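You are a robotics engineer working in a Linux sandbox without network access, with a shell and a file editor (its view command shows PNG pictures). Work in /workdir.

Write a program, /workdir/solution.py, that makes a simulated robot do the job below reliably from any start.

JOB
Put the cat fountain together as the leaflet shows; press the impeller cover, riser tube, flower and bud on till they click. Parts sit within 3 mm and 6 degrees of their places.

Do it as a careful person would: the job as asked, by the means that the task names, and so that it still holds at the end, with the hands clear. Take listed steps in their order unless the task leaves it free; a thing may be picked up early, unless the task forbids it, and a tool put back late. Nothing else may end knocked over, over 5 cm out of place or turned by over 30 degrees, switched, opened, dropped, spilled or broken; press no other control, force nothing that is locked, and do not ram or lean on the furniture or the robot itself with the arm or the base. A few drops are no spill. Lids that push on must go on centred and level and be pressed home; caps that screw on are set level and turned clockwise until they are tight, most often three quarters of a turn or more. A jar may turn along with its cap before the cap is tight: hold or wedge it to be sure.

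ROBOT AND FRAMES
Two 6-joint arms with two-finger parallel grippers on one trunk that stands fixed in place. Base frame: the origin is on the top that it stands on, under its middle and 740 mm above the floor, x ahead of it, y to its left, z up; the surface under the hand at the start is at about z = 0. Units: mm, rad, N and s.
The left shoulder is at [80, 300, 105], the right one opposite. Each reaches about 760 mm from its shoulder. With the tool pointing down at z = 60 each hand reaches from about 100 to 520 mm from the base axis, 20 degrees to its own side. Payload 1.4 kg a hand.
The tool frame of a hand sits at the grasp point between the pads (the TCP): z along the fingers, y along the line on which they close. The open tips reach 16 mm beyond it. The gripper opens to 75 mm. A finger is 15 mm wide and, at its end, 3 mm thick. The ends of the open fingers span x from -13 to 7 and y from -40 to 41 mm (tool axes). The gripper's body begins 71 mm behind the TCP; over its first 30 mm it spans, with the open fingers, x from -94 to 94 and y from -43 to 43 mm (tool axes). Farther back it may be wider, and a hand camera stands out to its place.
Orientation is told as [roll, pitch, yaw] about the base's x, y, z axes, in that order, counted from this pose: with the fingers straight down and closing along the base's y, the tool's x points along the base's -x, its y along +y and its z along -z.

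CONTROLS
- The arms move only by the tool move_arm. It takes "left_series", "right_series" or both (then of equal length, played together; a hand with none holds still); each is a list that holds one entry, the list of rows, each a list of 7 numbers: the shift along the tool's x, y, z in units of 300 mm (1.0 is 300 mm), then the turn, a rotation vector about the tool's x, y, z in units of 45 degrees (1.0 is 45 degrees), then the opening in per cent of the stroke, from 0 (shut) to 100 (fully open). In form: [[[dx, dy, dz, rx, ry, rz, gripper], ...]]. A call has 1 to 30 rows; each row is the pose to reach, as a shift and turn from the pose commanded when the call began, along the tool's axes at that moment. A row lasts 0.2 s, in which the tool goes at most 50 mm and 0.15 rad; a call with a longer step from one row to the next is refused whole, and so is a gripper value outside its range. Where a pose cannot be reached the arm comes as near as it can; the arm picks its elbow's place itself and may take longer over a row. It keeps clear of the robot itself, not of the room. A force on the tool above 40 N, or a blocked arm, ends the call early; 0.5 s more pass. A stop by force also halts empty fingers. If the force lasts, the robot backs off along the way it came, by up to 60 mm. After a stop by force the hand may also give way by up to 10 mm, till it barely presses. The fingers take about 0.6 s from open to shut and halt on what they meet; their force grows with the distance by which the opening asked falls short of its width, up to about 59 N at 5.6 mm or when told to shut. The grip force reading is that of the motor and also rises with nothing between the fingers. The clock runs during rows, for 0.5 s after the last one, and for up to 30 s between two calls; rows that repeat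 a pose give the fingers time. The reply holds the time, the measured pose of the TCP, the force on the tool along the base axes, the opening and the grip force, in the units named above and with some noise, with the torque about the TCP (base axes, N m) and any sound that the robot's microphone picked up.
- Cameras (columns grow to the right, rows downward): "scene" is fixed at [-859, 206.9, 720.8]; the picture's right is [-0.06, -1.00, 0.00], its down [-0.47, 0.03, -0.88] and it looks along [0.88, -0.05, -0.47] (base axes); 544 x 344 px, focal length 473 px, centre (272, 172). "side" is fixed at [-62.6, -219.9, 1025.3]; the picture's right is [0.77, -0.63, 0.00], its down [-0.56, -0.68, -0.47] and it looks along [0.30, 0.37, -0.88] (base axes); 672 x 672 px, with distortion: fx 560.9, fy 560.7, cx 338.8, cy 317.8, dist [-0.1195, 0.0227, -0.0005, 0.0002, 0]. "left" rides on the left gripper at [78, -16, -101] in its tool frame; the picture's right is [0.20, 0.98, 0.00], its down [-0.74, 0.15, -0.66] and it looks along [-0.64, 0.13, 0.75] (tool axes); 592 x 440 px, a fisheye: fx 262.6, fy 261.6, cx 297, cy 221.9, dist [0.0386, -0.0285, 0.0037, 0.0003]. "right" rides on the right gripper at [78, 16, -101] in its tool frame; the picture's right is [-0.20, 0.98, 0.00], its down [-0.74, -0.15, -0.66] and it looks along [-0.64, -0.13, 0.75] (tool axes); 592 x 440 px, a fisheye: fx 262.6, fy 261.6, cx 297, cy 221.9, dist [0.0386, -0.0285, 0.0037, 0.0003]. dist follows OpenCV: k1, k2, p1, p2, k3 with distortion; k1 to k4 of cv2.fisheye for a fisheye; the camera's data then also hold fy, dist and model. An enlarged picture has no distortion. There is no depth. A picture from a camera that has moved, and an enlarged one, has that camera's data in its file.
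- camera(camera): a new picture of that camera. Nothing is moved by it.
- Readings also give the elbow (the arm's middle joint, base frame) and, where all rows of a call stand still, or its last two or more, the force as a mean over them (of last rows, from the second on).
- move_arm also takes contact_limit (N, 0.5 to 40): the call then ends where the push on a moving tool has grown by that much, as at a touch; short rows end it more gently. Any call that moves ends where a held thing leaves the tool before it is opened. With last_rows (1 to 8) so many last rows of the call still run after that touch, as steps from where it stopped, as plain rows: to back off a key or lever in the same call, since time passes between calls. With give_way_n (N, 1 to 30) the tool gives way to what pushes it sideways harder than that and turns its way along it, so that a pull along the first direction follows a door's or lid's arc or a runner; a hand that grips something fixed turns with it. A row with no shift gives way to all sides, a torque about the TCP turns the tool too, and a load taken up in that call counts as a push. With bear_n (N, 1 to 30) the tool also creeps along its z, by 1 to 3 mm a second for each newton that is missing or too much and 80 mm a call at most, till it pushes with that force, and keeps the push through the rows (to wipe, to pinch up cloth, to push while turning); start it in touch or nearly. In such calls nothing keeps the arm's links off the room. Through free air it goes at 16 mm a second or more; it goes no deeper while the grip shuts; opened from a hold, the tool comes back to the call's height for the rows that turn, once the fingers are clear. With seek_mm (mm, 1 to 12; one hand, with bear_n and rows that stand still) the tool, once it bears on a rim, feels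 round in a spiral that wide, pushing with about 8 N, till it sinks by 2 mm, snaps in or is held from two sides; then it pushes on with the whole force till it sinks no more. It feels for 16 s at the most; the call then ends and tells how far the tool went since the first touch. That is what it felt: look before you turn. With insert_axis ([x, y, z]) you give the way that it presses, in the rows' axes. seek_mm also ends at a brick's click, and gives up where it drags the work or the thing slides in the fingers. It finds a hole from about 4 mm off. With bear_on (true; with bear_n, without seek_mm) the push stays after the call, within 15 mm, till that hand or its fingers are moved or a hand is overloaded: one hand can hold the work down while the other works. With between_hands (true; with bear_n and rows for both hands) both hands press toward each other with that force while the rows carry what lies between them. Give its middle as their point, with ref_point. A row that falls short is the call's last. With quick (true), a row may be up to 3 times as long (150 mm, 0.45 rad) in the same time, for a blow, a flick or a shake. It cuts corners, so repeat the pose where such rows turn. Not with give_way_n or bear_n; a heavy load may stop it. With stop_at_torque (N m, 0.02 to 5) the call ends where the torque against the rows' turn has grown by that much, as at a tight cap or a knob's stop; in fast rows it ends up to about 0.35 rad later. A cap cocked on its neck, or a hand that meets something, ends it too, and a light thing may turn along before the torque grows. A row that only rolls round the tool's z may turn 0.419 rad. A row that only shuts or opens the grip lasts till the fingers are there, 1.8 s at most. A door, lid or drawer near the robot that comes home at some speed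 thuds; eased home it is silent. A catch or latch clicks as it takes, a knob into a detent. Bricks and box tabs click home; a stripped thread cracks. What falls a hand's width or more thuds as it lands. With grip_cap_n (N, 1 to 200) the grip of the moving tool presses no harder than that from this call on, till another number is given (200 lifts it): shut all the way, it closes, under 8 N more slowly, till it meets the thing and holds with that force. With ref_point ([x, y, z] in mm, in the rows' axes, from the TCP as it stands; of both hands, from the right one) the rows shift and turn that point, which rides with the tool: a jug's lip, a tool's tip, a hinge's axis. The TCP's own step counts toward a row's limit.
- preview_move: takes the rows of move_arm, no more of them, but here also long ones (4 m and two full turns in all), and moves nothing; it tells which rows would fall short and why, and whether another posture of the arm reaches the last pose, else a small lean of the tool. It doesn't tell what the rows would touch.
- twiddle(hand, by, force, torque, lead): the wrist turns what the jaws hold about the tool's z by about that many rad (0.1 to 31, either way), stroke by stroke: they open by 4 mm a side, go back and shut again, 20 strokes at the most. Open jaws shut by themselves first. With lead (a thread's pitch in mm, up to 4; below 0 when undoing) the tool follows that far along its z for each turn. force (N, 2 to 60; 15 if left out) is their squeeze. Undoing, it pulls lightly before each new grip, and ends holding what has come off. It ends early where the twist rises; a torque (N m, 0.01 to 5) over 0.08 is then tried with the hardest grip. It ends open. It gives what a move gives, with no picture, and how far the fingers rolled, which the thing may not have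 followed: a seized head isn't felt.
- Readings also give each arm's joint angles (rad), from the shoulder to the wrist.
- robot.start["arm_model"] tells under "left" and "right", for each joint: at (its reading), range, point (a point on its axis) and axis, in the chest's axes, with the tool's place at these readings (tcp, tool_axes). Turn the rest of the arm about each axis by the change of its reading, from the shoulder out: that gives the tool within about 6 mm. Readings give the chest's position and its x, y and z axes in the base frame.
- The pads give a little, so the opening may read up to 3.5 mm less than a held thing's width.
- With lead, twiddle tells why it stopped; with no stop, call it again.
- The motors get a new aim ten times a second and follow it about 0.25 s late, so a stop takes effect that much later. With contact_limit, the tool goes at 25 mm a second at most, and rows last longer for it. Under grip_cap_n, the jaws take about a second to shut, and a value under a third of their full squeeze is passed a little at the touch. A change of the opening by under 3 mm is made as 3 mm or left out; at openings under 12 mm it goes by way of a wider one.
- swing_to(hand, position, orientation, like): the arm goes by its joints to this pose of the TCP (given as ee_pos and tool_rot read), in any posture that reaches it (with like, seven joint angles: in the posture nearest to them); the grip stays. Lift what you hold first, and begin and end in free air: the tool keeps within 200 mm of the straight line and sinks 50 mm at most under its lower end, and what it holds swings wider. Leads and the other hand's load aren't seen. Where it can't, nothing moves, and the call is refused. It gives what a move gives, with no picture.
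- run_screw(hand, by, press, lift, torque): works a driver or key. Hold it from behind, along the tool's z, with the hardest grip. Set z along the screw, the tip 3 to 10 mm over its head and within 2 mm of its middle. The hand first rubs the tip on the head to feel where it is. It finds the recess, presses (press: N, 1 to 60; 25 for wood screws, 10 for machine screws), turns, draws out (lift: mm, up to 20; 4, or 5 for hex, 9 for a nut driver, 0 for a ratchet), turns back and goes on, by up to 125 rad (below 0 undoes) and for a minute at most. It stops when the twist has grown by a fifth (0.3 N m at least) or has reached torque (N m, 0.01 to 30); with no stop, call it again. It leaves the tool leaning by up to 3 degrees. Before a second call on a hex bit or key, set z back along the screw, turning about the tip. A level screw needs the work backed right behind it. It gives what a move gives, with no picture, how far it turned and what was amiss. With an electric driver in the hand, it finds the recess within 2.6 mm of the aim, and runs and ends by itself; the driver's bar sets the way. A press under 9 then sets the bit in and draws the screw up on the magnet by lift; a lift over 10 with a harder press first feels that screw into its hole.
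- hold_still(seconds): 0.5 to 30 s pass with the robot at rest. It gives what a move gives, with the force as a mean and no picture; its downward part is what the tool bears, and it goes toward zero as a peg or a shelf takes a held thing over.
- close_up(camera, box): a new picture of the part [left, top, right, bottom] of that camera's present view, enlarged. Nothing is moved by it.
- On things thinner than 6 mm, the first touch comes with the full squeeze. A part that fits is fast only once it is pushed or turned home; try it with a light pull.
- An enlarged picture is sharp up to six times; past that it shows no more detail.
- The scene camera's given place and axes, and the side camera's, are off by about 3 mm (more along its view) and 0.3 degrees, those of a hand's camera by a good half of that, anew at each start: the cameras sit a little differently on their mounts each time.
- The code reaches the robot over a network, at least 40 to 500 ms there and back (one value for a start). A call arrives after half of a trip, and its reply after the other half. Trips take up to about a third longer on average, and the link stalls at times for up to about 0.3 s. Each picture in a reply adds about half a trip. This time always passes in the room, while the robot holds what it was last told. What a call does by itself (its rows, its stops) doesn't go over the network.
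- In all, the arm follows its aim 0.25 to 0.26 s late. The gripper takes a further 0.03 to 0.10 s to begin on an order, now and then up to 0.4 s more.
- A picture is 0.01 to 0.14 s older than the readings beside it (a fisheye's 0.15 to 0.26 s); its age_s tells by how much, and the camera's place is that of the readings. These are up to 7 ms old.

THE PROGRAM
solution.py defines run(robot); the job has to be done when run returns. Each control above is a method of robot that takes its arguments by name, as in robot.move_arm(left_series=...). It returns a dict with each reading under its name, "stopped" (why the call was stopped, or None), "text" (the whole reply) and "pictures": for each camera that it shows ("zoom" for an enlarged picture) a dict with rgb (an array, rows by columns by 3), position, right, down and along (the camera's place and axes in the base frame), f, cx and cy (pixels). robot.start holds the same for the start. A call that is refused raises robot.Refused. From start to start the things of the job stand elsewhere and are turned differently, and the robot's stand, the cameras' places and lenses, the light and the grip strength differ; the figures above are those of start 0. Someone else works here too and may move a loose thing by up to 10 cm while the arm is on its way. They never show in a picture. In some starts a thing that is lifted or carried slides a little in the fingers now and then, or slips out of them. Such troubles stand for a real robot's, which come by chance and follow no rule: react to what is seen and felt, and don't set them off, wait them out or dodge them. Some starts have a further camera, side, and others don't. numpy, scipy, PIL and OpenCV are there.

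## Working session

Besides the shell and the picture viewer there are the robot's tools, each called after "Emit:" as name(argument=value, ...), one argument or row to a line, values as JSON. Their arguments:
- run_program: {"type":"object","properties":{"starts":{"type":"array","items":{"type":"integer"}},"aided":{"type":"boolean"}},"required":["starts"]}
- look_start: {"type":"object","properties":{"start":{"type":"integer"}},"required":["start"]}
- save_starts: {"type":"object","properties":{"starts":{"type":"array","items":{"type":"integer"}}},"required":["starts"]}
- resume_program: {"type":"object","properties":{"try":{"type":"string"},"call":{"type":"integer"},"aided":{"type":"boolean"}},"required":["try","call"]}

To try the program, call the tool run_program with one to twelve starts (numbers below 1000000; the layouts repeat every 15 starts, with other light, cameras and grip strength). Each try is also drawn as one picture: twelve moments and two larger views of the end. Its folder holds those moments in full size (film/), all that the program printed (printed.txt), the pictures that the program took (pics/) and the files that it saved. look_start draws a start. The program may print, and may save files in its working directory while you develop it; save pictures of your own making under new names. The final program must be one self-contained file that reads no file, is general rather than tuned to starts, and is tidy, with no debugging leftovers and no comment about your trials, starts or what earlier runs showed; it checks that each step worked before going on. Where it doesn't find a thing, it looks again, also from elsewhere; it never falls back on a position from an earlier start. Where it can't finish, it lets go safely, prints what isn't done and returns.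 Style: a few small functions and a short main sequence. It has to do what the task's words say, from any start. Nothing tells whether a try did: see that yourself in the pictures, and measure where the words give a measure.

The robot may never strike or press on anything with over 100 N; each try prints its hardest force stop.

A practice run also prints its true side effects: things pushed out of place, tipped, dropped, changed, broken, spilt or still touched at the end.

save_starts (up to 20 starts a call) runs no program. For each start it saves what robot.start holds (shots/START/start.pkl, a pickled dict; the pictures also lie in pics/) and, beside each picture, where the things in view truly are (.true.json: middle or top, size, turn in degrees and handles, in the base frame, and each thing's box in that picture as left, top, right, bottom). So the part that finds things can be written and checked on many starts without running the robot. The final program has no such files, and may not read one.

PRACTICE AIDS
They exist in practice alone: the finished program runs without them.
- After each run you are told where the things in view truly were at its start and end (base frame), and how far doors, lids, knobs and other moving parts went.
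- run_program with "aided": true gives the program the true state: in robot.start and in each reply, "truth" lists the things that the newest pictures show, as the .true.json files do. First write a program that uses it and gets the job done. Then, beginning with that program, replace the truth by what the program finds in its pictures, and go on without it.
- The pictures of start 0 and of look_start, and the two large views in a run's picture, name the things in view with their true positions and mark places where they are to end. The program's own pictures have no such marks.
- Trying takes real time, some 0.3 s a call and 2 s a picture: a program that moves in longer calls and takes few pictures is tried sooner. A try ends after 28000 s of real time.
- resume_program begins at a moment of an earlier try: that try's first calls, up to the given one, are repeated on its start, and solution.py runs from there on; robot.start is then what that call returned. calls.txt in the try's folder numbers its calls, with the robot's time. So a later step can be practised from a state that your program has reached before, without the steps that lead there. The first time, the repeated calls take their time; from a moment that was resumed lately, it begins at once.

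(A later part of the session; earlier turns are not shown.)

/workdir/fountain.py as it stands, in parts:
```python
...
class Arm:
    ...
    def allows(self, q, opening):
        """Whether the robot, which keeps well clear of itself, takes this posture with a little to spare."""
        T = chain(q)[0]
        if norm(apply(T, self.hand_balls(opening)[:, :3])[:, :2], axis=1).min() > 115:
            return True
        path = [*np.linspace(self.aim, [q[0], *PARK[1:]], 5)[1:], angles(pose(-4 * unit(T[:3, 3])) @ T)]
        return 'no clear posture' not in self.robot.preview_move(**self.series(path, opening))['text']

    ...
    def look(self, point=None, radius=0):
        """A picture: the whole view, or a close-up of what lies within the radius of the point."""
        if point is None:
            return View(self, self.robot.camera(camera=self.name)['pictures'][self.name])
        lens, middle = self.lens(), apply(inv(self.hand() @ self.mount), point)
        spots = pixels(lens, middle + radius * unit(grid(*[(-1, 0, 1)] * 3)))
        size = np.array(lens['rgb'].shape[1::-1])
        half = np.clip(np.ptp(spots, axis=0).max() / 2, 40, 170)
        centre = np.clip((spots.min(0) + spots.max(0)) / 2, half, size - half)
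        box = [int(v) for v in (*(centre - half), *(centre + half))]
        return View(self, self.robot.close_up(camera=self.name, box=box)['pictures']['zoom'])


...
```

Emit:
run_program(
  starts=[196,197,198,199,200,201,202,203,204,205,206,207],
  aided=false,
)

```text
start 196: the program ran to its end; ended at 1005 s after 741 calls; force stops 0; side effects: none; picture: runs/055_start196/film.png
truly, at the start (base frame, mm): fountain basin middle [314.0, 285.0, 48.0], turned 146.0 degrees; fountain pump middle [552.0, 226.0, 22.0], turned 173.0 degrees; pump impeller middle [87.0, -39.0, 14.0], turned -170.0 degrees; sponge sleeve middle [565.0, 337.0, 12.0], turned -45.0 degrees; filter deck middle [582.0, 535.0, 11.0], turned -145.0 degrees; carbon filter middle [323.0, -210.0, 8.0], turned 81.0 degrees; carbon filter middle [169.0, -203.0, 8.0], turned 122.0 degrees; drinking dish middle [194.0, 95.0, 13.0], turned -146.0 degrees; impeller cover middle [672.0, 436.0, 11.0], turned 4.0 degrees; riser tube middle [347.0, 36.0, 53.0], turned -137.0 degrees; flower spout middle [667.0, 331.0, 15.0], turned 114.0 degrees; flower bud middle [46.0, -127.0, 9.0], turned -147.0 degrees; drying stand middle [370.0, 58.0, 12.0], turned -137.0 degrees; leaflet middle [616.0, 40.0, 133.0], turned -132.0 degrees
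truly, at the end (base frame, mm): fountain basin middle [314.0, 285.0, 48.0], turned 146.0 degrees; fountain pump middle [331.0, 273.0, 30.0], turned 145.0 degrees; sponge sleeve middle [343.0, 265.0, 50.0], turned -74.0 degrees; filter deck middle [314.0, 284.0, 77.0], turned 146.0 degrees; carbon filter middle [358.0, 254.0, 78.0], turned 107.0 degrees; carbon filter middle [267.0, 314.0, 78.0], turned -122.0 degrees; drinking dish middle [314.0, 284.0, 103.0], turned -34.0 degrees; impeller cover middle [344.0, 264.0, 49.0], turned -35.0 degrees; riser tube middle [314.0, 285.0, 85.0], turned -41.0 degrees; flower spout middle [314.0, 285.0, 135.0], turned 76.0 degrees; flower bud middle [314.0, 285.0, 151.0], turned 85.0 degrees; drying stand middle [371.0, 58.0, 12.0], turned -136.0 degrees

start 197: the program ran to its end; ended at 971 s after 671 calls; force stops 0; side effects: none; picture: runs/055_start197/film.png
truly, at the start (base frame, mm): fountain basin middle [306.0, 280.0, 48.0], turned 172.0 degrees; fountain pump middle [395.0, 437.0, 22.0], turned -47.0 degrees; pump impeller middle [578.0, -160.0, 14.0], turned 124.0 degrees; sponge sleeve middle [200.0, 621.0, 12.0], turned -177.0 degrees; filter deck middle [246.0, 467.0, 11.0], turned -180.0 degrees; carbon filter middle [295.0, -135.0, 8.0], turned 170.0 degrees; carbon filter middle [330.0, -239.0, 8.0], turned 143.0 degrees; drinking dish middle [208.0, 28.0, 13.0], turned -68.0 degrees; impeller cover middle [316.0, 573.0, 11.0], turned -91.0 degrees; riser tube middle [494.0, 13.0, 53.0], turned -58.0 degrees; flower spout middle [412.0, 748.0, 15.0], turned 9.0 degrees; flower bud middle [500.0, -91.0, 9.0], turned 78.0 degrees; leaflet middle [601.0, 358.0, 133.0], turned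 -87.0 degrees; drying stand middle [477.0, 40.0, 12.0], turned -58.0 degrees
truly, at the end (base frame, mm): fountain basin middle [306.0, 280.0, 48.0], turned 172.0 degrees; fountain pump middle [326.0, 277.0, 30.0], turned 171.0 degrees; filter deck middle [305.0, 281.0, 77.0], turned 171.0 degrees; carbon filter middle [357.0, 272.0, 78.0], turned -138.0 degrees; carbon filter middle [250.0, 288.0, 78.0], turned -151.0 degrees; drinking dish middle [306.0, 280.0, 103.0], turned -8.0 degrees; impeller cover middle [341.0, 275.0, 49.0], turned -145.0 degrees; riser tube middle [305.0, 280.0, 85.0], turned -35.0 degrees; flower spout middle [305.0, 280.0, 135.0], turned -46.0 degrees; flower bud middle [305.0, 280.0, 151.0], turned 144.0 degrees; leaflet middle [601.0, 358.0, 133.0], turned -87.0 degrees

start 198: the program ran to its end; ended at 1088 s after 685 calls; force stops 0; side effects: none; picture: runs/055_start198/film.png
truly, at the start (base frame, mm): fountain basin middle [231.0, 143.0, 48.0], turned -1.0 degrees; fountain pump middle [429.0, 106.0, 22.0], turned 95.0 degrees; pump impeller middle [422.0, 211.0, 14.0], turned 131.0 degrees; sponge sleeve middle [343.0, 558.0, 12.0], turned -5.0 degrees; filter deck middle [300.0, 386.0, 11.0], turned -86.0 degrees; carbon filter middle [527.0, -46.0, 8.0], turned -74.0 degrees; carbon filter middle [509.0, -184.0, 8.0], turned -79.0 degrees; drinking dish middle [256.0, -113.0, 13.0], turned -100.0 degrees; impeller cover middle [176.0, 279.0, 11.0], turned 29.0 degrees; riser tube middle [411.0, -107.0, 53.0], turned -96.0 degrees; flower spout middle [173.0, 593.0, 15.0], turned 30.0 degrees; flower bud middle [498.0, -328.0, 9.0], turned -49.0 degrees; leaflet middle [609.0, 269.0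, 133.0], turned -92.0 degrees; drying stand middle [414.0, -75.0, 12.0], turned -96.0 degrees
truly, at the end (base frame, mm): fountain basin middle [231.0, 143.0, 48.0], turned -1.0 degrees; fountain pump middle [210.0, 144.0, 30.0], turned -1.0 degrees; pump impeller middle [195.0, 144.0, 41.0], turned -165.0 degrees; filter deck middle [230.0, 143.0, 77.0], turned 180.0 degrees; carbon filter middle [284.0, 143.0, 78.0], turned -91.0 degrees; carbon filter middle [176.0, 143.0, 78.0], turned -76.0 degrees; drinking dish middle [230.0, 143.0, 103.0], turned -1.0 degrees; impeller cover middle [195.0, 144.0, 49.0], turned -17.0 degrees; riser tube middle [230.0, 144.0, 85.0], turned -97.0 degrees; flower spout middle [230.0, 144.0, 135.0], turned -85.0 degrees; flower bud middle [230.0, 144.0, 151.0], turned 23.0 degrees; drying stand middle [415.0, -75.0, 12.0], turned -96.0 degrees; leaflet middle [609.0, 269.0, 133.0], turned -92.0 degrees
Setback: the filter is not where it was

start 199: the program ran to its end; ended at 1290 s after 850 calls; force stops 0; side effects: none; picture: runs/055_start199/film.png
truly, at the start (base frame, mm): fountain basin middle [315.0, 275.0, 48.0], turned -29.0 degrees; fountain pump middle [485.0, 234.0, 22.0], turned -90.0 degrees; pump impeller middle [217.0, -167.0, 14.0], turned 62.0 degrees; sponge sleeve middle [505.0, 670.0, 12.0], turned 23.0 degrees; filter deck middle [203.0, 564.0, 11.0], turned 6.0 degrees; carbon filter middle [509.0, -58.0, 8.0], turned -160.0 degrees; carbon filter middle [484.0, -167.0, 8.0], turned -48.0 degrees; drinking dish middle [292.0, -6.0, 13.0], turned -88.0 degrees; impeller cover middle [406.0, 541.0, 11.0], turned -145.0 degrees; riser tube middle [462.0, 70.0, 53.0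], turned -95.0 degrees; flower spout middle [407.0, 646.0, 15.0], turned -112.0 degrees; flower bud middle [268.0, -247.0, 9.0], turned -172.0 degrees; drying stand middle [465.0, 102.0, 12.0], turned -95.0 degrees; leaflet middle [687.0, 346.0, 133.0], turned -96.0 degrees
truly, at the end (base frame, mm): fountain basin middle [315.0, 275.0, 48.0], turned -29.0 degrees; fountain pump middle [296.0, 285.0, 30.0], turned -30.0 degrees; pump impeller middle [283.0, 293.0, 41.0], turned -14.0 degrees; sponge sleeve middle [283.0, 293.0, 50.0], turned -92.0 degrees; filter deck middle [314.0, 276.0, 77.0], turned -28.0 degrees; carbon filter middle [362.0, 250.0, 78.0], turned -84.0 degrees; carbon filter middle [266.0, 301.0, 78.0], turned -2.0 degrees; drinking dish middle [313.0, 275.0, 103.0], turned -29.0 degrees; impeller cover middle [283.0, 293.0, 49.0], turned 92.0 degrees; riser tube middle [314.0, 275.0, 85.0], turned -65.0 degrees; flower spout middle [314.0, 275.0, 135.0], turned -172.0 degrees; flower bud middle [314.0, 275.0, 151.0], turned -82.0 degrees
Setback: the cover is not where it was

start 200: the program ran to its end; ended at 1034 s after 783 calls; force stops 0; side effects: none; picture: runs/055_start200/film.png
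truly, at the start (base frame, mm): fountain basin middle [214.0, 209.0, 48.0], turned -98.0 degrees; fountain pump middle [460.0, 369.0, 22.0], turned 25.0 degrees; pump impeller middle [382.0, 245.0, 14.0], turned 31.0 degrees; sponge sleeve middle [403.0, 685.0, 12.0], turned 78.0 degrees; filter deck middle [308.0, 443.0, 11.0], turned -97.0 degrees; carbon filter middle [408.0, -161.0, 8.0], turned -43.0 degrees; carbon filter middle [360.0, -275.0, 8.0], turned -1.0 degrees; drinking dish middle [164.0, -12.0, 13.0], turned -10.0 degrees; impeller cover middle [413.0, 297.0, 11.0], turned -152.0 degrees; riser tube middle [416.0, 3.0, 53.0], turned -75.0 degrees; flower spout middle [298.0, 592.0, 15.0], turned -20.0 degrees; flower bud middle [334.0, -159.0, 9.0], turned 126.0 degrees; leaflet middle [628.0, 274.0, 133.0], turned -93.0 degrees; drying stand middle [408.0, 34.0, 12.0], turned -75.0 degrees
truly, at the end (base frame, mm): fountain basin middle [214.0, 209.0, 48.0], turned -98.0 degrees; fountain pump middle [216.0, 230.0, 30.0], turned -99.0 degrees; pump impeller middle [218.0, 245.0, 41.0], turned -51.0 degrees; sponge sleeve middle [218.0, 245.0, 50.0], turned -174.0 degrees; filter deck middle [213.0, 209.0, 77.0], turned -98.0 degrees; carbon filter middle [220.0, 263.0, 78.0], turned -6.0 degrees; carbon filter middle [206.0, 155.0, 78.0], turned 65.0 degrees; drinking dish middle [214.0, 209.0, 103.0], turned 82.0 degrees; impeller cover middle [219.0, 245.0, 49.0], turned 97.0 degrees; riser tube middle [213.0, 209.0, 85.0], turned -50.0 degrees; flower spout middle [213.0, 209.0, 135.0], turned -118.0 degrees; flower bud middle [213.0, 209.0, 151.0], turned 133.0 degrees; leaflet middle [628.0, 274.0, 133.0], turned -93.0 degrees

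start 201: the program ran to its end; ended at 933 s after 621 calls; force stops 0; side effects: none; picture: runs/055_start201/film.png
truly, at the start (base frame, mm): fountain basin middle [298.0, 79.0, 48.0], turned -118.0 degrees; fountain pump middle [479.0, 201.0, 22.0], turned 126.0 degrees; pump impeller middle [476.0, 35.0, 14.0], turned -68.0 degrees; sponge sleeve middle [436.0, 378.0, 12.0], turned 93.0 degrees; filter deck middle [280.0, 313.0, 11.0], turned 9.0 degrees; carbon filter middle [278.0, -413.0, 8.0], turned 22.0 degrees; carbon filter middle [517.0, -301.0, 8.0], turned -13.0 degrees; drinking dish middle [319.0, -167.0, 13.0], turned -86.0 degrees; impeller cover middle [464.0, 297.0, 11.0], turned -162.0 degrees; riser tube middle [483.0, -175.0, 53.0], turned -90.0 degrees; flower spout middle [333.0, 524.0, 15.0], turned -92.0 degrees; flower bud middle [246.0, -307.0, 9.0], turned 97.0 degrees; drying stand middle [483.0, -143.0, 12.0], turned -90.0 degrees; leaflet middle [675.0, 41.0, 133.0], turned -100.0 degrees
truly, at the end (base frame, mm): fountain basin middle [298.0, 79.0, 48.0], turned -118.0 degrees; fountain pump middle [310.0, 98.0, 30.0], turned -118.0 degrees; pump impeller middle [316.0, 112.0, 41.0], turned 92.0 degrees; sponge sleeve middle [317.0, 111.0, 50.0], turned -34.0 degrees; filter deck middle [299.0, 80.0, 77.0], turned -118.0 degrees; carbon filter middle [324.0, 127.0, 78.0], turned 114.0 degrees; drinking dish middle [300.0, 79.0, 103.0], turned -118.0 degrees; impeller cover middle [317.0, 111.0, 49.0], turned 25.0 degrees; riser tube middle [300.0, 79.0, 85.0], turned -47.0 degrees; flower spout middle [300.0, 79.0, 135.0], turned -171.0 degrees; flower bud middle [300.0, 79.0, 151.0], turned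 -155.0 degrees; drying stand middle [484.0, -144.0, 12.0], turned -89.0 degrees
Setback: the cover is not where it was

start 202: the program ran to its end; ended at 1251 s after 742 calls; force stops 0; side effects: none; picture: runs/055_start202/film.png
truly, at the start (base frame, mm): fountain basin middle [328.0, -218.0, 48.0], turned 26.0 degrees; fountain pump middle [510.0, -12.0, 22.0], turned -155.0 degrees; pump impeller middle [500.0, -221.0, 14.0], turned 151.0 degrees; sponge sleeve middle [319.0, 238.0, 12.0], turned 58.0 degrees; filter deck middle [189.0, 30.0, 11.0], turned 153.0 degrees; carbon filter middle [585.0, -669.0, 8.0], turned -15.0 degrees; carbon filter middle [525.0, -334.0, 8.0], turned 152.0 degrees; drinking dish middle [212.0, -467.0, 13.0], turned 77.0 degrees; impeller cover middle [372.0, 43.0, 11.0], turned -140.0 degrees; riser tube middle [456.0, -486.0, 53.0], turned -52.0 degrees; flower spout middle [588.0, 147.0, 15.0], turned 129.0 degrees; flower bud middle [422.0, -641.0, 9.0], turned -5.0 degrees; drying stand middle [437.0, -460.0, 12.0], turned -52.0 degrees
truly, at the end (base frame, mm): fountain basin middle [328.0, -218.0, 48.0], turned 26.0 degrees; fountain pump middle [309.0, -229.0, 30.0], turned 26.0 degrees; pump impeller middle [295.0, -235.0, 41.0], turned -115.0 degrees; sponge sleeve middle [296.0, -235.0, 50.0], turned 93.0 degrees; filter deck middle [328.0, -219.0, 77.0], turned 26.0 degrees; carbon filter middle [375.0, -195.0, 78.0], turned 41.0 degrees; carbon filter middle [279.0, -243.0, 78.0], turned -107.0 degrees; drinking dish middle [329.0, -219.0, 103.0], turned -155.0 degrees; impeller cover middle [296.0, -235.0, 49.0], turned -77.0 degrees; riser tube middle [328.0, -219.0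, 85.0], turned 19.0 degrees; flower spout middle [328.0, -219.0, 135.0], turned 79.0 degrees; flower bud middle [328.0, -219.0, 151.0], turned 51.0 degrees; drying stand middle [438.0, -461.0, 12.0], turned -52.0 degrees
Setback: the flower is not where it was

start 203: the program ran to its end; ended at 1303 s after 894 calls; force stops 0; side effects: none; picture: runs/055_start203/film.png
truly, at the start (base frame, mm): fountain basin middle [385.0, 182.0, 48.0], turned -139.0 degrees; fountain pump middle [612.0, 215.0, 22.0], turned -29.0 degrees; pump impeller middle [597.0, 145.0, 14.0], turned -48.0 degrees; sponge sleeve middle [757.0, 545.0, 12.0], turned -78.0 degrees; filter deck middle [475.0, 426.0, 11.0], turned -13.0 degrees; carbon filter middle [190.0, -246.0, 8.0], turned 149.0 degrees; carbon filter middle [19.0, -167.0, 8.0], turned -153.0 degrees; drinking dish middle [167.0, 64.0, 13.0], turned -140.0 degrees; impeller cover middle [488.0, 71.0, 11.0], turned 22.0 degrees; riser tube middle [280.0, -81.0, 53.0], turned -132.0 degrees; flower spout middle [617.0, 502.0, 15.0], turned 131.0 degrees; flower bud middle [538.0, 22.0, 9.0], turned 156.0 degrees; drying stand middle [302.0, -58.0, 12.0], turned -132.0 degrees; leaflet middle [745.0, 29.0, 133.0], turned -136.0 degrees
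truly, at the end (base frame, mm): fountain basin middle [385.0, 182.0, 48.0], turned -139.0 degrees; fountain pump middle [400.0, 196.0, 30.0], turned -139.0 degrees; sponge sleeve middle [411.0, 206.0, 50.0], turned 87.0 degrees; filter deck middle [384.0, 183.0, 77.0], turned 40.0 degrees; carbon filter middle [342.0, 148.0, 78.0], turned 25.0 degrees; carbon filter middle [424.0, 218.0, 78.0], turned -82.0 degrees; drinking dish middle [385.0, 182.0, 103.0], turned -139.0 degrees; impeller cover middle [411.0, 206.0, 49.0], turned 56.0 degrees; riser tube middle [384.0, 182.0, 85.0], turned -105.0 degrees; flower spout middle [384.0, 182.0, 135.0], turned 3.0 degrees; flower bud middle [384.0, 182.0, 151.0], turned 134.0 degrees; drying stand middle [303.0, -57.0, 12.0], turned -132.0 degrees

start 204: the program ran to its end; ended at 1557 s after 1345 calls; force stops 0; side effects: none; picture: runs/055_start204/film.png
truly, at the start (base frame, mm): fountain basin middle [333.0, 74.0, 48.0], turned -39.0 degrees; fountain pump middle [233.0, 213.0, 22.0], turned 61.0 degrees; pump impeller middle [399.0, -83.0, 14.0], turned 61.0 degrees; sponge sleeve middle [597.0, 260.0, 12.0], turned -38.0 degrees; filter deck middle [352.0, 360.0, 11.0], turned -6.0 degrees; carbon filter middle [195.0, -276.0, 8.0], turned 64.0 degrees; carbon filter middle [14.0, -165.0, 8.0], turned -19.0 degrees; drinking dish middle [154.0, -46.0, 13.0], turned -130.0 degrees; impeller cover middle [460.0, 118.0, 11.0], turned -38.0 degrees; riser tube middle [251.0, -143.0, 53.0], turned -127.0 degrees; flower spout middle [729.0, 285.0, 15.0], turned -34.0 degrees; flower bud middle [133.0, -343.0, 9.0], turned -118.0 degrees; drying stand middle [270.0, -117.0, 12.0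], turned -127.0 degrees; leaflet middle [572.0, -107.0, 133.0], turned -133.0 degrees
truly, at the end (base frame, mm): fountain basin middle [333.0, 74.0, 48.0], turned -39.0 degrees; fountain pump middle [316.0, 86.0, 30.0], turned -39.0 degrees; pump impeller middle [304.0, 94.0, 41.0], turned 83.0 degrees; sponge sleeve middle [304.0, 95.0, 50.0], turned -115.0 degrees; filter deck middle [333.0, 73.0, 77.0], turned -38.0 degrees; carbon filter middle [374.0, 39.0, 78.0], turned 87.0 degrees; carbon filter middle [289.0, 107.0, 78.0], turned -164.0 degrees; drinking dish middle [333.0, 73.0, 103.0], turned -39.0 degrees; impeller cover middle [305.0, 95.0, 49.0], turned -146.0 degrees; riser tube middle [333.0, 73.0, 85.0], turned 179.0 degrees; flower spout middle [333.0, 73.0, 135.0], turned -78.0 degrees; flower bud middle [333.0, 73.0, 151.0], turned -54.0 degrees; drying stand middle [272.0, -116.0, 12.0], turned -126.0 degrees
Setback: the pump slipped out of the fingers
Setback: the deck is not where it was

start 205: the program ran to its end; ended at 2385 s after 1448 calls; force stops 0; side effects: none; picture: runs/055_start205/film.png
truly, at the start (base frame, mm): fountain basin middle [394.0, 152.0, 48.0], turned 36.0 degrees; fountain pump middle [587.0, 516.0, 22.0], turned 19.0 degrees; pump impeller middle [476.0, -51.0, 14.0], turned -90.0 degrees; sponge sleeve middle [719.0, 282.0, 12.0], turned 148.0 degrees; filter deck middle [454.0, 403.0, 11.0], turned -64.0 degrees; carbon filter middle [137.0, -77.0, 8.0], turned 152.0 degrees; carbon filter middle [199.0, -146.0, 8.0], turned -84.0 degrees; drinking dish middle [216.0, 29.0, 13.0], turned -49.0 degrees; impeller cover middle [596.0, 272.0, 11.0], turned 107.0 degrees;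 riser tube middle [314.0, -87.0, 53.0], turned -136.0 degrees; flower spout middle [818.0, 459.0, 15.0], turned 116.0 degrees; flower bud middle [48.0, -75.0, 9.0], turned -84.0 degrees; drying stand middle [337.0, -64.0, 12.0], turned -136.0 degrees; leaflet middle [747.0, 53.0, 133.0], turned -135.0 degrees
truly, at the end (base frame, mm): fountain basin middle [394.0, 152.0, 48.0], turned 36.0 degrees; fountain pump middle [375.0, 141.0, 36.0], turned 36.0 degrees; pump impeller middle [364.0, 132.0, 47.0], turned 174.0 degrees; sponge sleeve middle [364.0, 131.0, 57.0], turned 142.0 degrees; filter deck middle [395.0, 151.0, 80.0], turned -144.0 degrees; carbon filter middle [437.0, 183.0, 80.0], turned -98.0 degrees; carbon filter middle [350.0, 119.0, 82.0], turned -63.0 degrees; drinking dish middle [287.0, 371.0, 13.0], turned 23.0 degrees; impeller cover middle [364.0, 131.0, 55.0], turned 32.0 degrees; riser tube middle [396.0, 149.0, 91.0], turned -99.0 degrees; flower spout middle [846.0, 480.0, 15.0], turned 119.0 degrees; flower bud middle [48.0, -75.0, 9.0], turned -84.0 degrees; drying stand middle [338.0, -66.0, 12.0], turned -134.0 degrees
Setback: stopped in row 6 (left hand): the held thing left the tool; the commanded pose is now the measured one
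Setback: stopped in row 4 (left hand): the held thing left the tool; the commanded pose is now the measured one
Setback: the dish binds
Setback: the tube is not where it was
Setback: the tube is not where it was
Setback: the tube is not where it was
Setback: the tube is not where it was
Setback: the tube is not where it was
Setback: the tube is not where it was
Setback: the tube is not where it was
Setback: the tube is not where it was
Not in place: dish, flower, bud

start 206: the program ran to its end; ended at 908 s after 587 calls; force stops 0; side effects: none; picture: runs/055_start206/film.png
truly, at the start (base frame, mm): fountain basin middle [272.0, 82.0, 48.0], turned 179.0 degrees; fountain pump middle [428.0, 240.0, 22.0], turned -107.0 degrees; pump impeller middle [487.0, -265.0, 14.0], turned -75.0 degrees; sponge sleeve middle [192.0, 523.0, 12.0], turned 99.0 degrees; filter deck middle [244.0, 308.0, 11.0], turned 28.0 degrees; carbon filter middle [487.0, 57.0, 8.0], turned 153.0 degrees; carbon filter middle [523.0, -128.0, 8.0], turned -50.0 degrees; drinking dish middle [259.0, -157.0, 13.0], turned -108.0 degrees; impeller cover middle [460.0, 367.0, 11.0], turned 124.0 degrees; riser tube middle [423.0, -133.0, 53.0], turned -91.0 degrees; flower spout middle [459.0, 490.0, 15.0], turned -113.0 degrees; flower bud middle [472.0, -334.0, 9.0], turned -21.0 degrees; drying stand middle [424.0, -101.0, 12.0], turned -91.0 degrees; leaflet middle [631.0, 330.0, 133.0], turned -97.0 degrees
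truly, at the end (base frame, mm): fountain basin middle [272.0, 82.0, 48.0], turned 179.0 degrees; fountain pump middle [294.0, 81.0, 30.0], turned 179.0 degrees; pump impeller middle [308.0, 81.0, 41.0], turned 9.0 degrees; sponge sleeve middle [308.0, 81.0, 50.0], turned 53.0 degrees; filter deck middle [273.0, 82.0, 77.0], turned -1.0 degrees; carbon filter middle [326.0, 81.0, 78.0], turned -147.0 degrees; carbon filter middle [218.0, 82.0, 78.0], turned -68.0 degrees; drinking dish middle [273.0, 81.0, 103.0], turned -1.0 degrees; riser tube middle [273.0, 81.0, 85.0], turned -59.0 degrees; flower spout middle [273.0, 81.0, 135.0], turned 172.0 degrees; flower bud middle [273.0, 81.0, 151.0], turned 37.0 degrees; drying stand middle [425.0, -101.0, 12.0], turned -91.0 degrees; leaflet middle [631.0, 330.0, 133.0], turned -97.0 degrees

start 207: the program ran to its end; ended at 1174 s after 747 calls; force stops 0; side effects: none; picture: runs/055_start207/film.png
truly, at the start (base frame, mm): fountain basin middle [245.0, 77.0, 48.0], turned -82.0 degrees; fountain pump middle [402.0, 139.0, 22.0], turned -170.0 degrees; pump impeller middle [410.0, -300.0, 14.0], turned -119.0 degrees; sponge sleeve middle [500.0, 409.0, 12.0], turned -25.0 degrees; filter deck middle [228.0, 346.0, 11.0], turned -82.0 degrees; carbon filter middle [422.0, -440.0, 8.0], turned 4.0 degrees; carbon filter middle [505.0, -228.0, 8.0], turned 75.0 degrees; drinking dish middle [245.0, -156.0, 13.0], turned -101.0 degrees; impeller cover middle [458.0, 522.0, 11.0], turned 170.0 degrees; riser tube middle [384.0, -177.0, 53.0], turned -109.0 degrees; flower spout middle [432.0, 318.0, 15.0], turned -74.0 degrees; flower bud middle [138.0, -364.0, 9.0], turned -7.0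 degrees; drying stand middle [395.0, -147.0, 12.0], turned -109.0 degrees; leaflet middle [600.0, 40.0, 133.0], turned -99.0 degrees
truly, at the end (base frame, mm): fountain basin middle [245.0, 77.0, 48.0], turned -82.0 degrees; fountain pump middle [242.0, 97.0, 30.0], turned -82.0 degrees; pump impeller middle [239.0, 111.0, 41.0], turned -114.0 degrees; sponge sleeve middle [240.0, 112.0, 50.0], turned -46.0 degrees; filter deck middle [244.0, 76.0, 77.0], turned -82.0 degrees; carbon filter middle [251.0, 22.0, 78.0], turned 116.0 degrees; drinking dish middle [245.0, 76.0, 103.0], turned -82.0 degrees; impeller cover middle [240.0, 111.0, 49.0], turned -11.0 degrees; riser tube middle [245.0, 76.0, 85.0], turned -70.0 degrees; flower spout middle [245.0, 76.0, 135.0], turned -122.0 degrees; flower bud middle [245.0, 76.0, 151.0], turned -122.0 degrees; drying stand middle [395.0, -147.0, 12.0], turned -109.0 degrees
```

View /workdir/runs/055_start205/film.png

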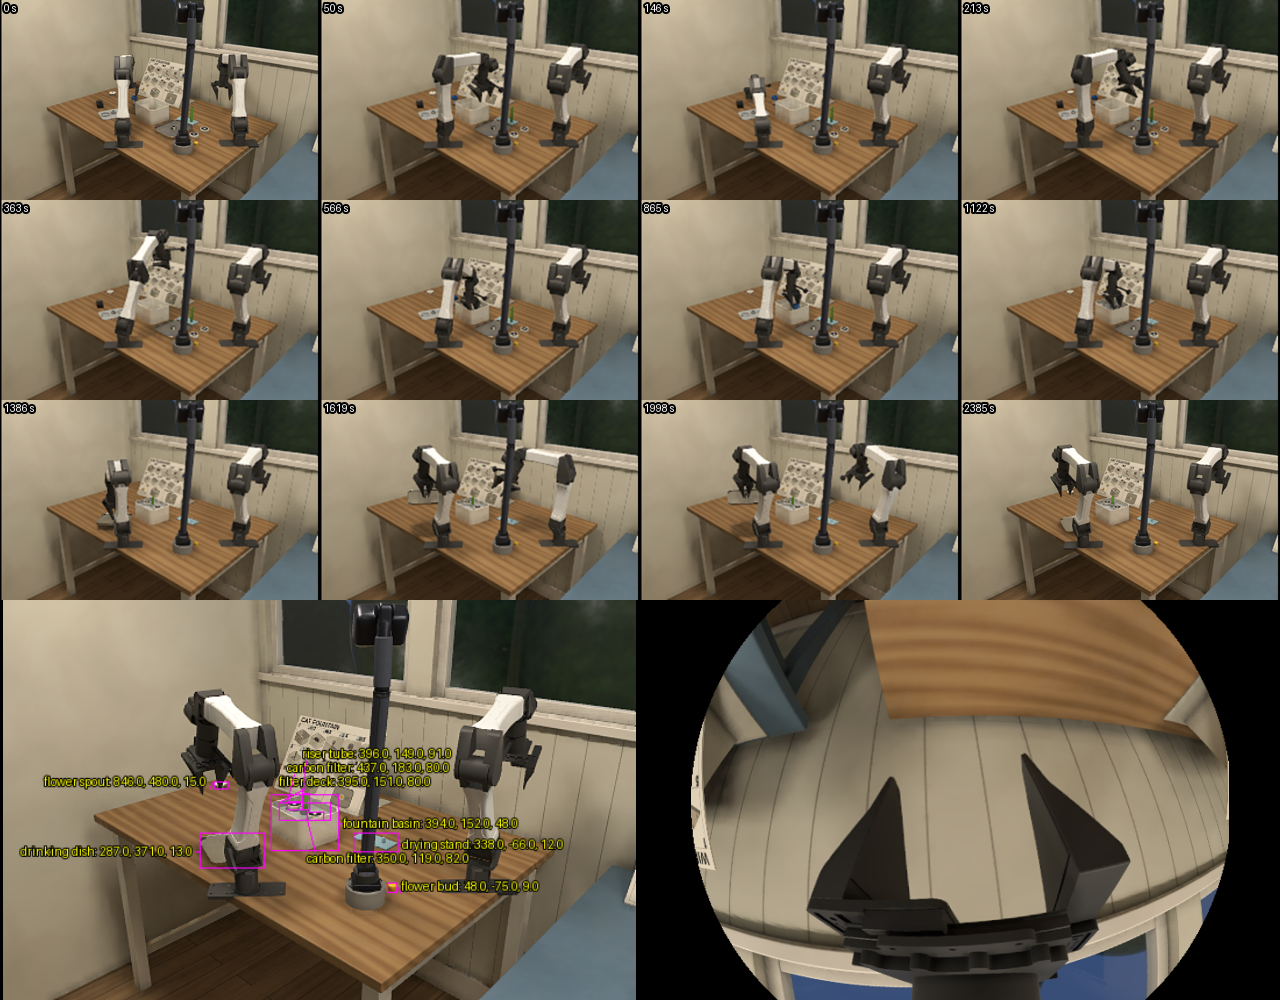

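```bash
cd /workdir; cat pl.sh sm.sh m.py; ls runs/055_start205 | head -20; ls runs/055_start205/pics | wc -l; head -5 runs/055_start205/calls.txt | cut -c1-300; cat rs.py
```

```text
#!/bin/bash
# picture list of a run, surveys folded
ls runs/$1/pics | grep png | sort -n | tr '\n' ' ' | sed 's/\.png//g; s/_left/L/g; s/_right/R/g; s/_zoom/z/g' | sed -E 's/([0-9]+[LR] )([0-9]+[LR] ){8,}([0-9]+[LR] )/\1.. \3/g' | cut -c1-${2:-900}; echo
#!/bin/bash
# one line per try: the steps that had troubles
for d in runs/$1*; do r=$(basename $d); echo -n "${r#*start}: "; ./lg.sh $r | grep -E "==|TROUBLE|Setback|END" | grep --no-group-separator -B1 -E "TROUBLE|Setback|END" | sed 's/ == / /; s/ False//; s/ left / L/; s/ right / R/; s/\.0//; s/ \[.*\]/>/; s/TROUBLE/!!/; s/Setback:/!!/; s/ the / /g' | tr '\n' ';'; echo; done
import cv2, numpy as np, sys
def montage(files,out,cols,scale=1.0):
    ims=[cv2.imread(f) if isinstance(f,str) else f for f in files]
    ims=[cv2.resize(i,None,fx=scale,fy=scale,interpolation=cv2.INTER_AREA if scale<1 else cv2.INTER_CUBIC) for i in ims]
    h=max(i.shape[0] for i in ims); w=max(i.shape[1] for i in ims)
    rows=(len(ims)+cols-1)//cols
    M=np.zeros((rows*h,cols*w,3),np.uint8)
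    for k,i in enumerate(ims):
        M[k//cols*h:k//cols*h+i.shape[0],k%cols*w:k%cols*w+i.shape[1]]=i
    cv2.imwrite(out,M)
if __name__=='__main__':
    montage(sys.argv[4:],sys.argv[1],int(sys.argv[2]),float(sys.argv[3]))
calls.txt
film
film.png
pics
printed.txt
solution.py
668
1 1.1 s swing_to
2 4.0 s move_arm
3 5.1 s swing_to
4 8.0 s move_arm
5 9.0 s swing_to
"""replay the surveys of a final run from its saved pictures"""
import json,sys,glob,pickle,numpy as np,cv2,dev
import fountain as F
from fountain import *
np.set_printoptions(precision=1,suppress=True)
class R:pass
def setup(run):
    r=R();st=run.split('start')[1];r.start=pickle.load(open(f'shots/{st}/start.pkl','rb'))
    A={n:Arm(r,n) for n in('left','right')};A['left'].other,A['right'].other=A['right'],A['left']
    return A
def view(run,A,n,name=None,opening=75):
    p=json.load(open(f'runs/{run}/pics/{n}.json'));p['rgb']=cv2.imread(f'runs/{run}/pics/{n}.png')[...,::-1].copy()
    a=A[name or n.split('_')[1]];a.q=a.trailing=angles(inv(a.foot)@camera_pose(p)@inv(a.told_mount));a.opening=opening
    return View(a,p)
def views(run,A,lo,hi):
    N=sorted((f.split('/')[-1][:-4] for f in glob.glob(f'runs/{run}/pics/*t.png')),key=lambda n:int(n.split('_')[0]))
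    V=[view(run,A,n) for n in N if lo<=int(n.split('_')[0])<=hi][:20]
    for a in A.values():a.wood=wood_tint([v for v in V if v.arm is a])
    return V
if __name__=='__main__':
    run=sys.argv[1];A=setup(run);V=views(run,A,1,99);print(calibrate(list(A.values()),V))
    C=Chart(V);T=[Part('trunk',place(),TRUNK)]+[Part('foot',a.foot,FOOT) for a in A.values()]
    for k in LOOKS:
        for _ in range(1+(k=='filter')):
            if k=='filter':print([(round(float(s),2),P[:2,3]) for s,P in C.guesses(Part(k,place()),10,[BLACK],T,4)])
            p=find(Part(k,place()),C,T);T+=[p]*bool(p);print(k,p and p.middle())
    pickle.dump((A,V,T),open('rs.pkl','wb'))
    v=view(run,A,'447_right');print(v.arm.hand()[:3,3],lean_of(v.arm.hand()),v.project(np.array([[585,-669,8.]])))
    im=np.uint8(255*C.layer(3)[...,[BLACK,WOOD,PALE]]);im[C.table==0]//=2;cv2.imwrite('v/a.png',cv2.resize(im[::-1,::-1],None,fx=1.5,fy=1.5))
```

```bash
cd /workdir && ./pl.sh 055_start205 2500; awk '$1>=60 && $1<=175' runs/055_start205/calls.txt | sed 's/ s / /; s/move_arm/m/; s/preview_move/p/; s/close_up/Z/; s/camera/C/' | tr '\n' ';' | cut -c1-2500
```

```text
000L 000R 000_scene 000_side 010L .. 065L 067z 072z 088L .. 137L 139z 144z 159L .. 236L 238z 240z 247L 249z 271L 273z 275z 283L 285z 286z 289z 290z 321z 332z 342L 344z 346z 357L 359z 360z 361z 364z 365z 376z 380L 382z 384z 392L 394z 395z 396z 399z 400z 407z 408z 426z 462L 464z 466z 478L 480z 504L 506z 508z 514L 516z 517z 518z 522z 523z 529z 545z 548L 551z 553z 560L 562z 563z 564z 567z 568z 583z 586L 588z 590z 598L 600z 601z 602z 607z 618z 626z 636z 657L 659z 661z 667L 669z 670z 671z 674z 675z 686z 703L 705z 707z 714L 716z 717z 718z 721z 722z 731z 735L 737z 739z 746L 748z 749z 750z 754z 779R .. 800L 803z 847L 849z 851z 857L 859z 860z 861z 862z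 867R .. 891L 893z 938L 940z 942z 948L 950z 951z 952z 953z 958R .. 982L 984z 1028L 1030z 1032z 1038L 1040z 1041z 1042z 1043z 1049R .. 1072L 1074z 1120L 1122z 1124z 1131L 1133z 1134z 1135z 1136z 1141R .. 1165L 1167z 1212L 1214z 1216z 1222L 1224z 1225z 1226z 1227z 1232R .. 1256L 1258z 1302L 1304z 1306z 1313L 1315z 1316z 1317z 1318z 1324R .. 1347L 1349z 1394L 1396z 1398z 1405L 1407z 1408z 1409z 1410z 1415R .. 1438L 1440z 1484L 1486z 1488z 1495L 1497z 1498z 1499z 1500z 1502L 1504z 

60 158.4 m;61 160.4 m;62 163.1 m;63 164.6 m;64 171.5 m;65 174.2 m;66 175.3 swing_to;67 176.3 swing_to;68 179.0 m;69 179.4 C;70 182.4 m;71 182.7 C;72 186.3 m;73 186.7 C;74 190.2 m;75 190.5 C;76 195.4 m;77 195.7 C;78 200.4 m;79 200.7 C;80 204.9 m;81 205.2 C;82 209.0 m;83 209.3 C;84 212.5 m;85 212.9 C;86 215.9 m;87 216.2 C;88 220.1 m;89 222.8 m;90 223.2 C;91 226.2 m;92 226.5 C;93 230.1 m;94 230.4 C;95 234.1 m;96 234.5 C;97 239.4 m;98 239.7 C;99 244.3 m;100 244.7 C;101 248.9 m;102 249.3 C;103 253.1 m;104 253.4 C;105 256.6 m;106 257.0 C;107 260.0 m;108 260.3 C;109 264.2 m;110 287.8 m;111 288.2 C;112 292.1 m;113 292.5 Z;114 298.6 m;115 299.6 m;116 300.9 m;117 302.2 m;118 302.6 Z;119 305.4 m;120 306.4 m;121 307.7 m;122 311.6 m;123 313.9 m;124 315.7 m;125 317.2 m;126 324.2 m;127 327.6 m;128 328.7 swing_to;129 329.8 swing_to;130 332.4 m;131 332.8 C;132 335.9 m;133 336.2 C;134 339.8 m;135 340.2 C;136 343.8 m;137 344.1 C;138 348.9 m;139 349.4 C;140 354.1 m;141 354.5 C;142 358.6 m;143 359.0 C;144 362.8 m;145 363.1 C;146 366.4 m;147 366.7 C;148 369.7 m;149 370.0 C;150 373.8 m;151 376.4 m;152 376.8 C;153 379.7 m;154 380.2 C;155 383.8 m;156 384.1 C;157 387.7 m;158 388.1 C;159 392.9 m;160 393.2 C;161 397.9 m;162 398.2 C;163 402.5 m;164 402.9 C;165 406.8 m;166 407.2 C;167 410.3 m;168 410.7 C;169 413.7 m;170 414.0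 C;171 417.8 m;172 435.6 p;173 435.9 p;174 436.3 p;175 436.7 p;
```

```bash
cd /workdir && P=runs/055_start205/pics; python m.py v/a.png 3 0.6 $P/065_left.png $P/067_zoom.png $P/072_zoom.png $P/137_left.png $P/139_zoom.png $P/144_zoom.png; python m.py v/b.png 4 0.5 $P/735_left.png $P/737_zoom.png $P/739_zoom.png $P/746_left.png $P/748_zoom.png $P/749_zoom.png $P/750_zoom.png $P/754_zoom.png $P/800_left.png $P/857_left.png $P/860_zoom.png $P/862_zoom.png; awk '$1>=45 && $1<=67' runs/055_start205/calls.txt | sed 's/ s / /; s/move_arm/m/; s/preview_move/p/; s/close_up/Z/; s/camera/C/' | tr '\n' ';'; cat sol_dev.py harness.py
```

```text
45 91.7 C;46 94.7 m;47 95.0 C;48 98.8 m;49 135.2 m;50 135.6 C;51 139.7 m;52 140.1 Z;53 145.8 m;54 146.8 m;55 148.1 m;56 148.4 Z;57 152.1 m;58 153.1 m;59 154.4 m;60 158.4 m;61 160.4 m;62 163.1 m;63 164.6 m;64 171.5 m;65 174.2 m;66 175.3 swing_to;67 176.3 swing_to;import sys
sys.path.insert(0,'/workdir')
from fountain import *
import harness as H, traceback
def run(robot):
    robot,job=H.begin(robot,open('/workdir/ck.txt').read().strip())
    job=job or Job(robot);most,tries=map(int,open('/workdir/upto.txt').read().split())
    import exps;exps.install(job)
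    def nxt():H.save(job);job.fit_next()
    def back():
        if job.table is not None:H.save(job)
        job.retreat()
    afresh=back,job.survey,job.unload,nxt
    while len(job.seated)<most:
        if not (job.table is not None and attempt(robot,nxt) or any(attempt(robot,*afresh) for _ in range(tries))):break
    else:
        if most==len(job.seated)==11:attempt(robot,job.unload,job.retreat)
    print('END',len(job.seated))
"""dev harness: logging, checkpoints, overlays"""
import sys,os,pickle,time,traceback,cv2,numpy as np,dev,fountain as F
S={}
def note(*w): print(S['r'].n,*[round(float(x),2) if isinstance(x,(float,np.floating)) else x for x in w])
def tr(kind,near):
    ts=[t for n,ts in S['r'].truth.items() for t in ts if dev.NAMES.get(n)==kind]
    return min(ts,key=lambda t:np.linalg.norm(near-t['centre'])) if ts else None
def patch():
    F.note=note;fit=F.fit
    def fit2(part,views,parts,spread,*a,**k):
        if views[0].lens.get('model')=='fisheye':
            q=fit(part,views,parts,spread,*a,**k)
            if spread[0]==3 and q<.5:note('  check',part.kind,q,len(views))
            return q
        b=part.pose;q=fit(part,views,parts,spread,*a,**k);t=tr(part.kind,part.middle())
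        note('  fit',part.kind,q,'moved',F.twist(F.inv(b)@part.pose)*[1,1,1,57,57,57],*(('err',part.middle()-t['centre'],'true',t['centre'],t['tilt']) if t else ()))
        v=views[-1];pickle.dump(dict(n=S['r'].n,kind=part.kind,q=q,pose=part.pose,before=b,spread=spread,cam=v.pose,clear=np.packbits(v.clear),lens=dev.pack({'pictures':{0:v.lens}}),truth=t,held=spread[1]==1 and spread[0]>1,opening=v.opening,hand=v.arm.hand(),others=[(p.kind,p.pose) for p in parts if p is not part and p.kind in F.SHAPES]),open('fits.pkl','ab'))
        cv2.imwrite('f%03d_%s.jpg'%(S['r'].n,part.kind),dev.overlay(views[-1],[part]+[p for p in parts if p is not part],only=[part],gamma=.7));return q
    F.fit=fit2
class P(pickle.Pickler):
    def persistent_id(s,o): return 'r' if o is S['r'] else None
class U(pickle.Unpickler):
    def persistent_load(s,i): return S['r']
def save(job):
    with open('ck%03d.pkl'%S['r'].n,'wb') as f:P(f).dump((job,S['r'].n,S['r'].truth,dev.pack(S['r'].start)))
def begin(robot,ck=None):
    sys.stdout=open('out.txt','w',buffering=1);np.set_printoptions(precision=1);S['r']=r=dev.Logged(robot);patch()
    if robot.start['time_s']>0:
        C=[U(open('/workdir/runs/'+c,'rb')).load() for c in ck.split()]
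        job,r.n,r.truth,st=min(C,key=lambda c:sum(np.linalg.norm(np.subtract(a.reply[a.name+'_ee_pos'],robot.start[a.name+'_ee_pos'])) for a in c[0].arms));r.start=dev.unpack(st)
        job.sightings=getattr(job,'sightings',3*bool(job.seated))
        for a in job.arms:
            a.failures=getattr(a,'failures',[])
            if (a.lead[1]-a.lead[0]).mean()>.015:a.lead,a.kick=np.zeros((2,6)),F.KICK
        for p in job.things:
            if p.kind in F.SHAPES:p.__init__(p.kind,p.pose)
        return r,job
    return r,None
def truth_parts(r):
    return [F.Part(dev.NAMES[n],dev.tpose(t),F.LEAFLET if n=='leaflet' else None) for n,ts in r.truth.items() for t in ts]
```

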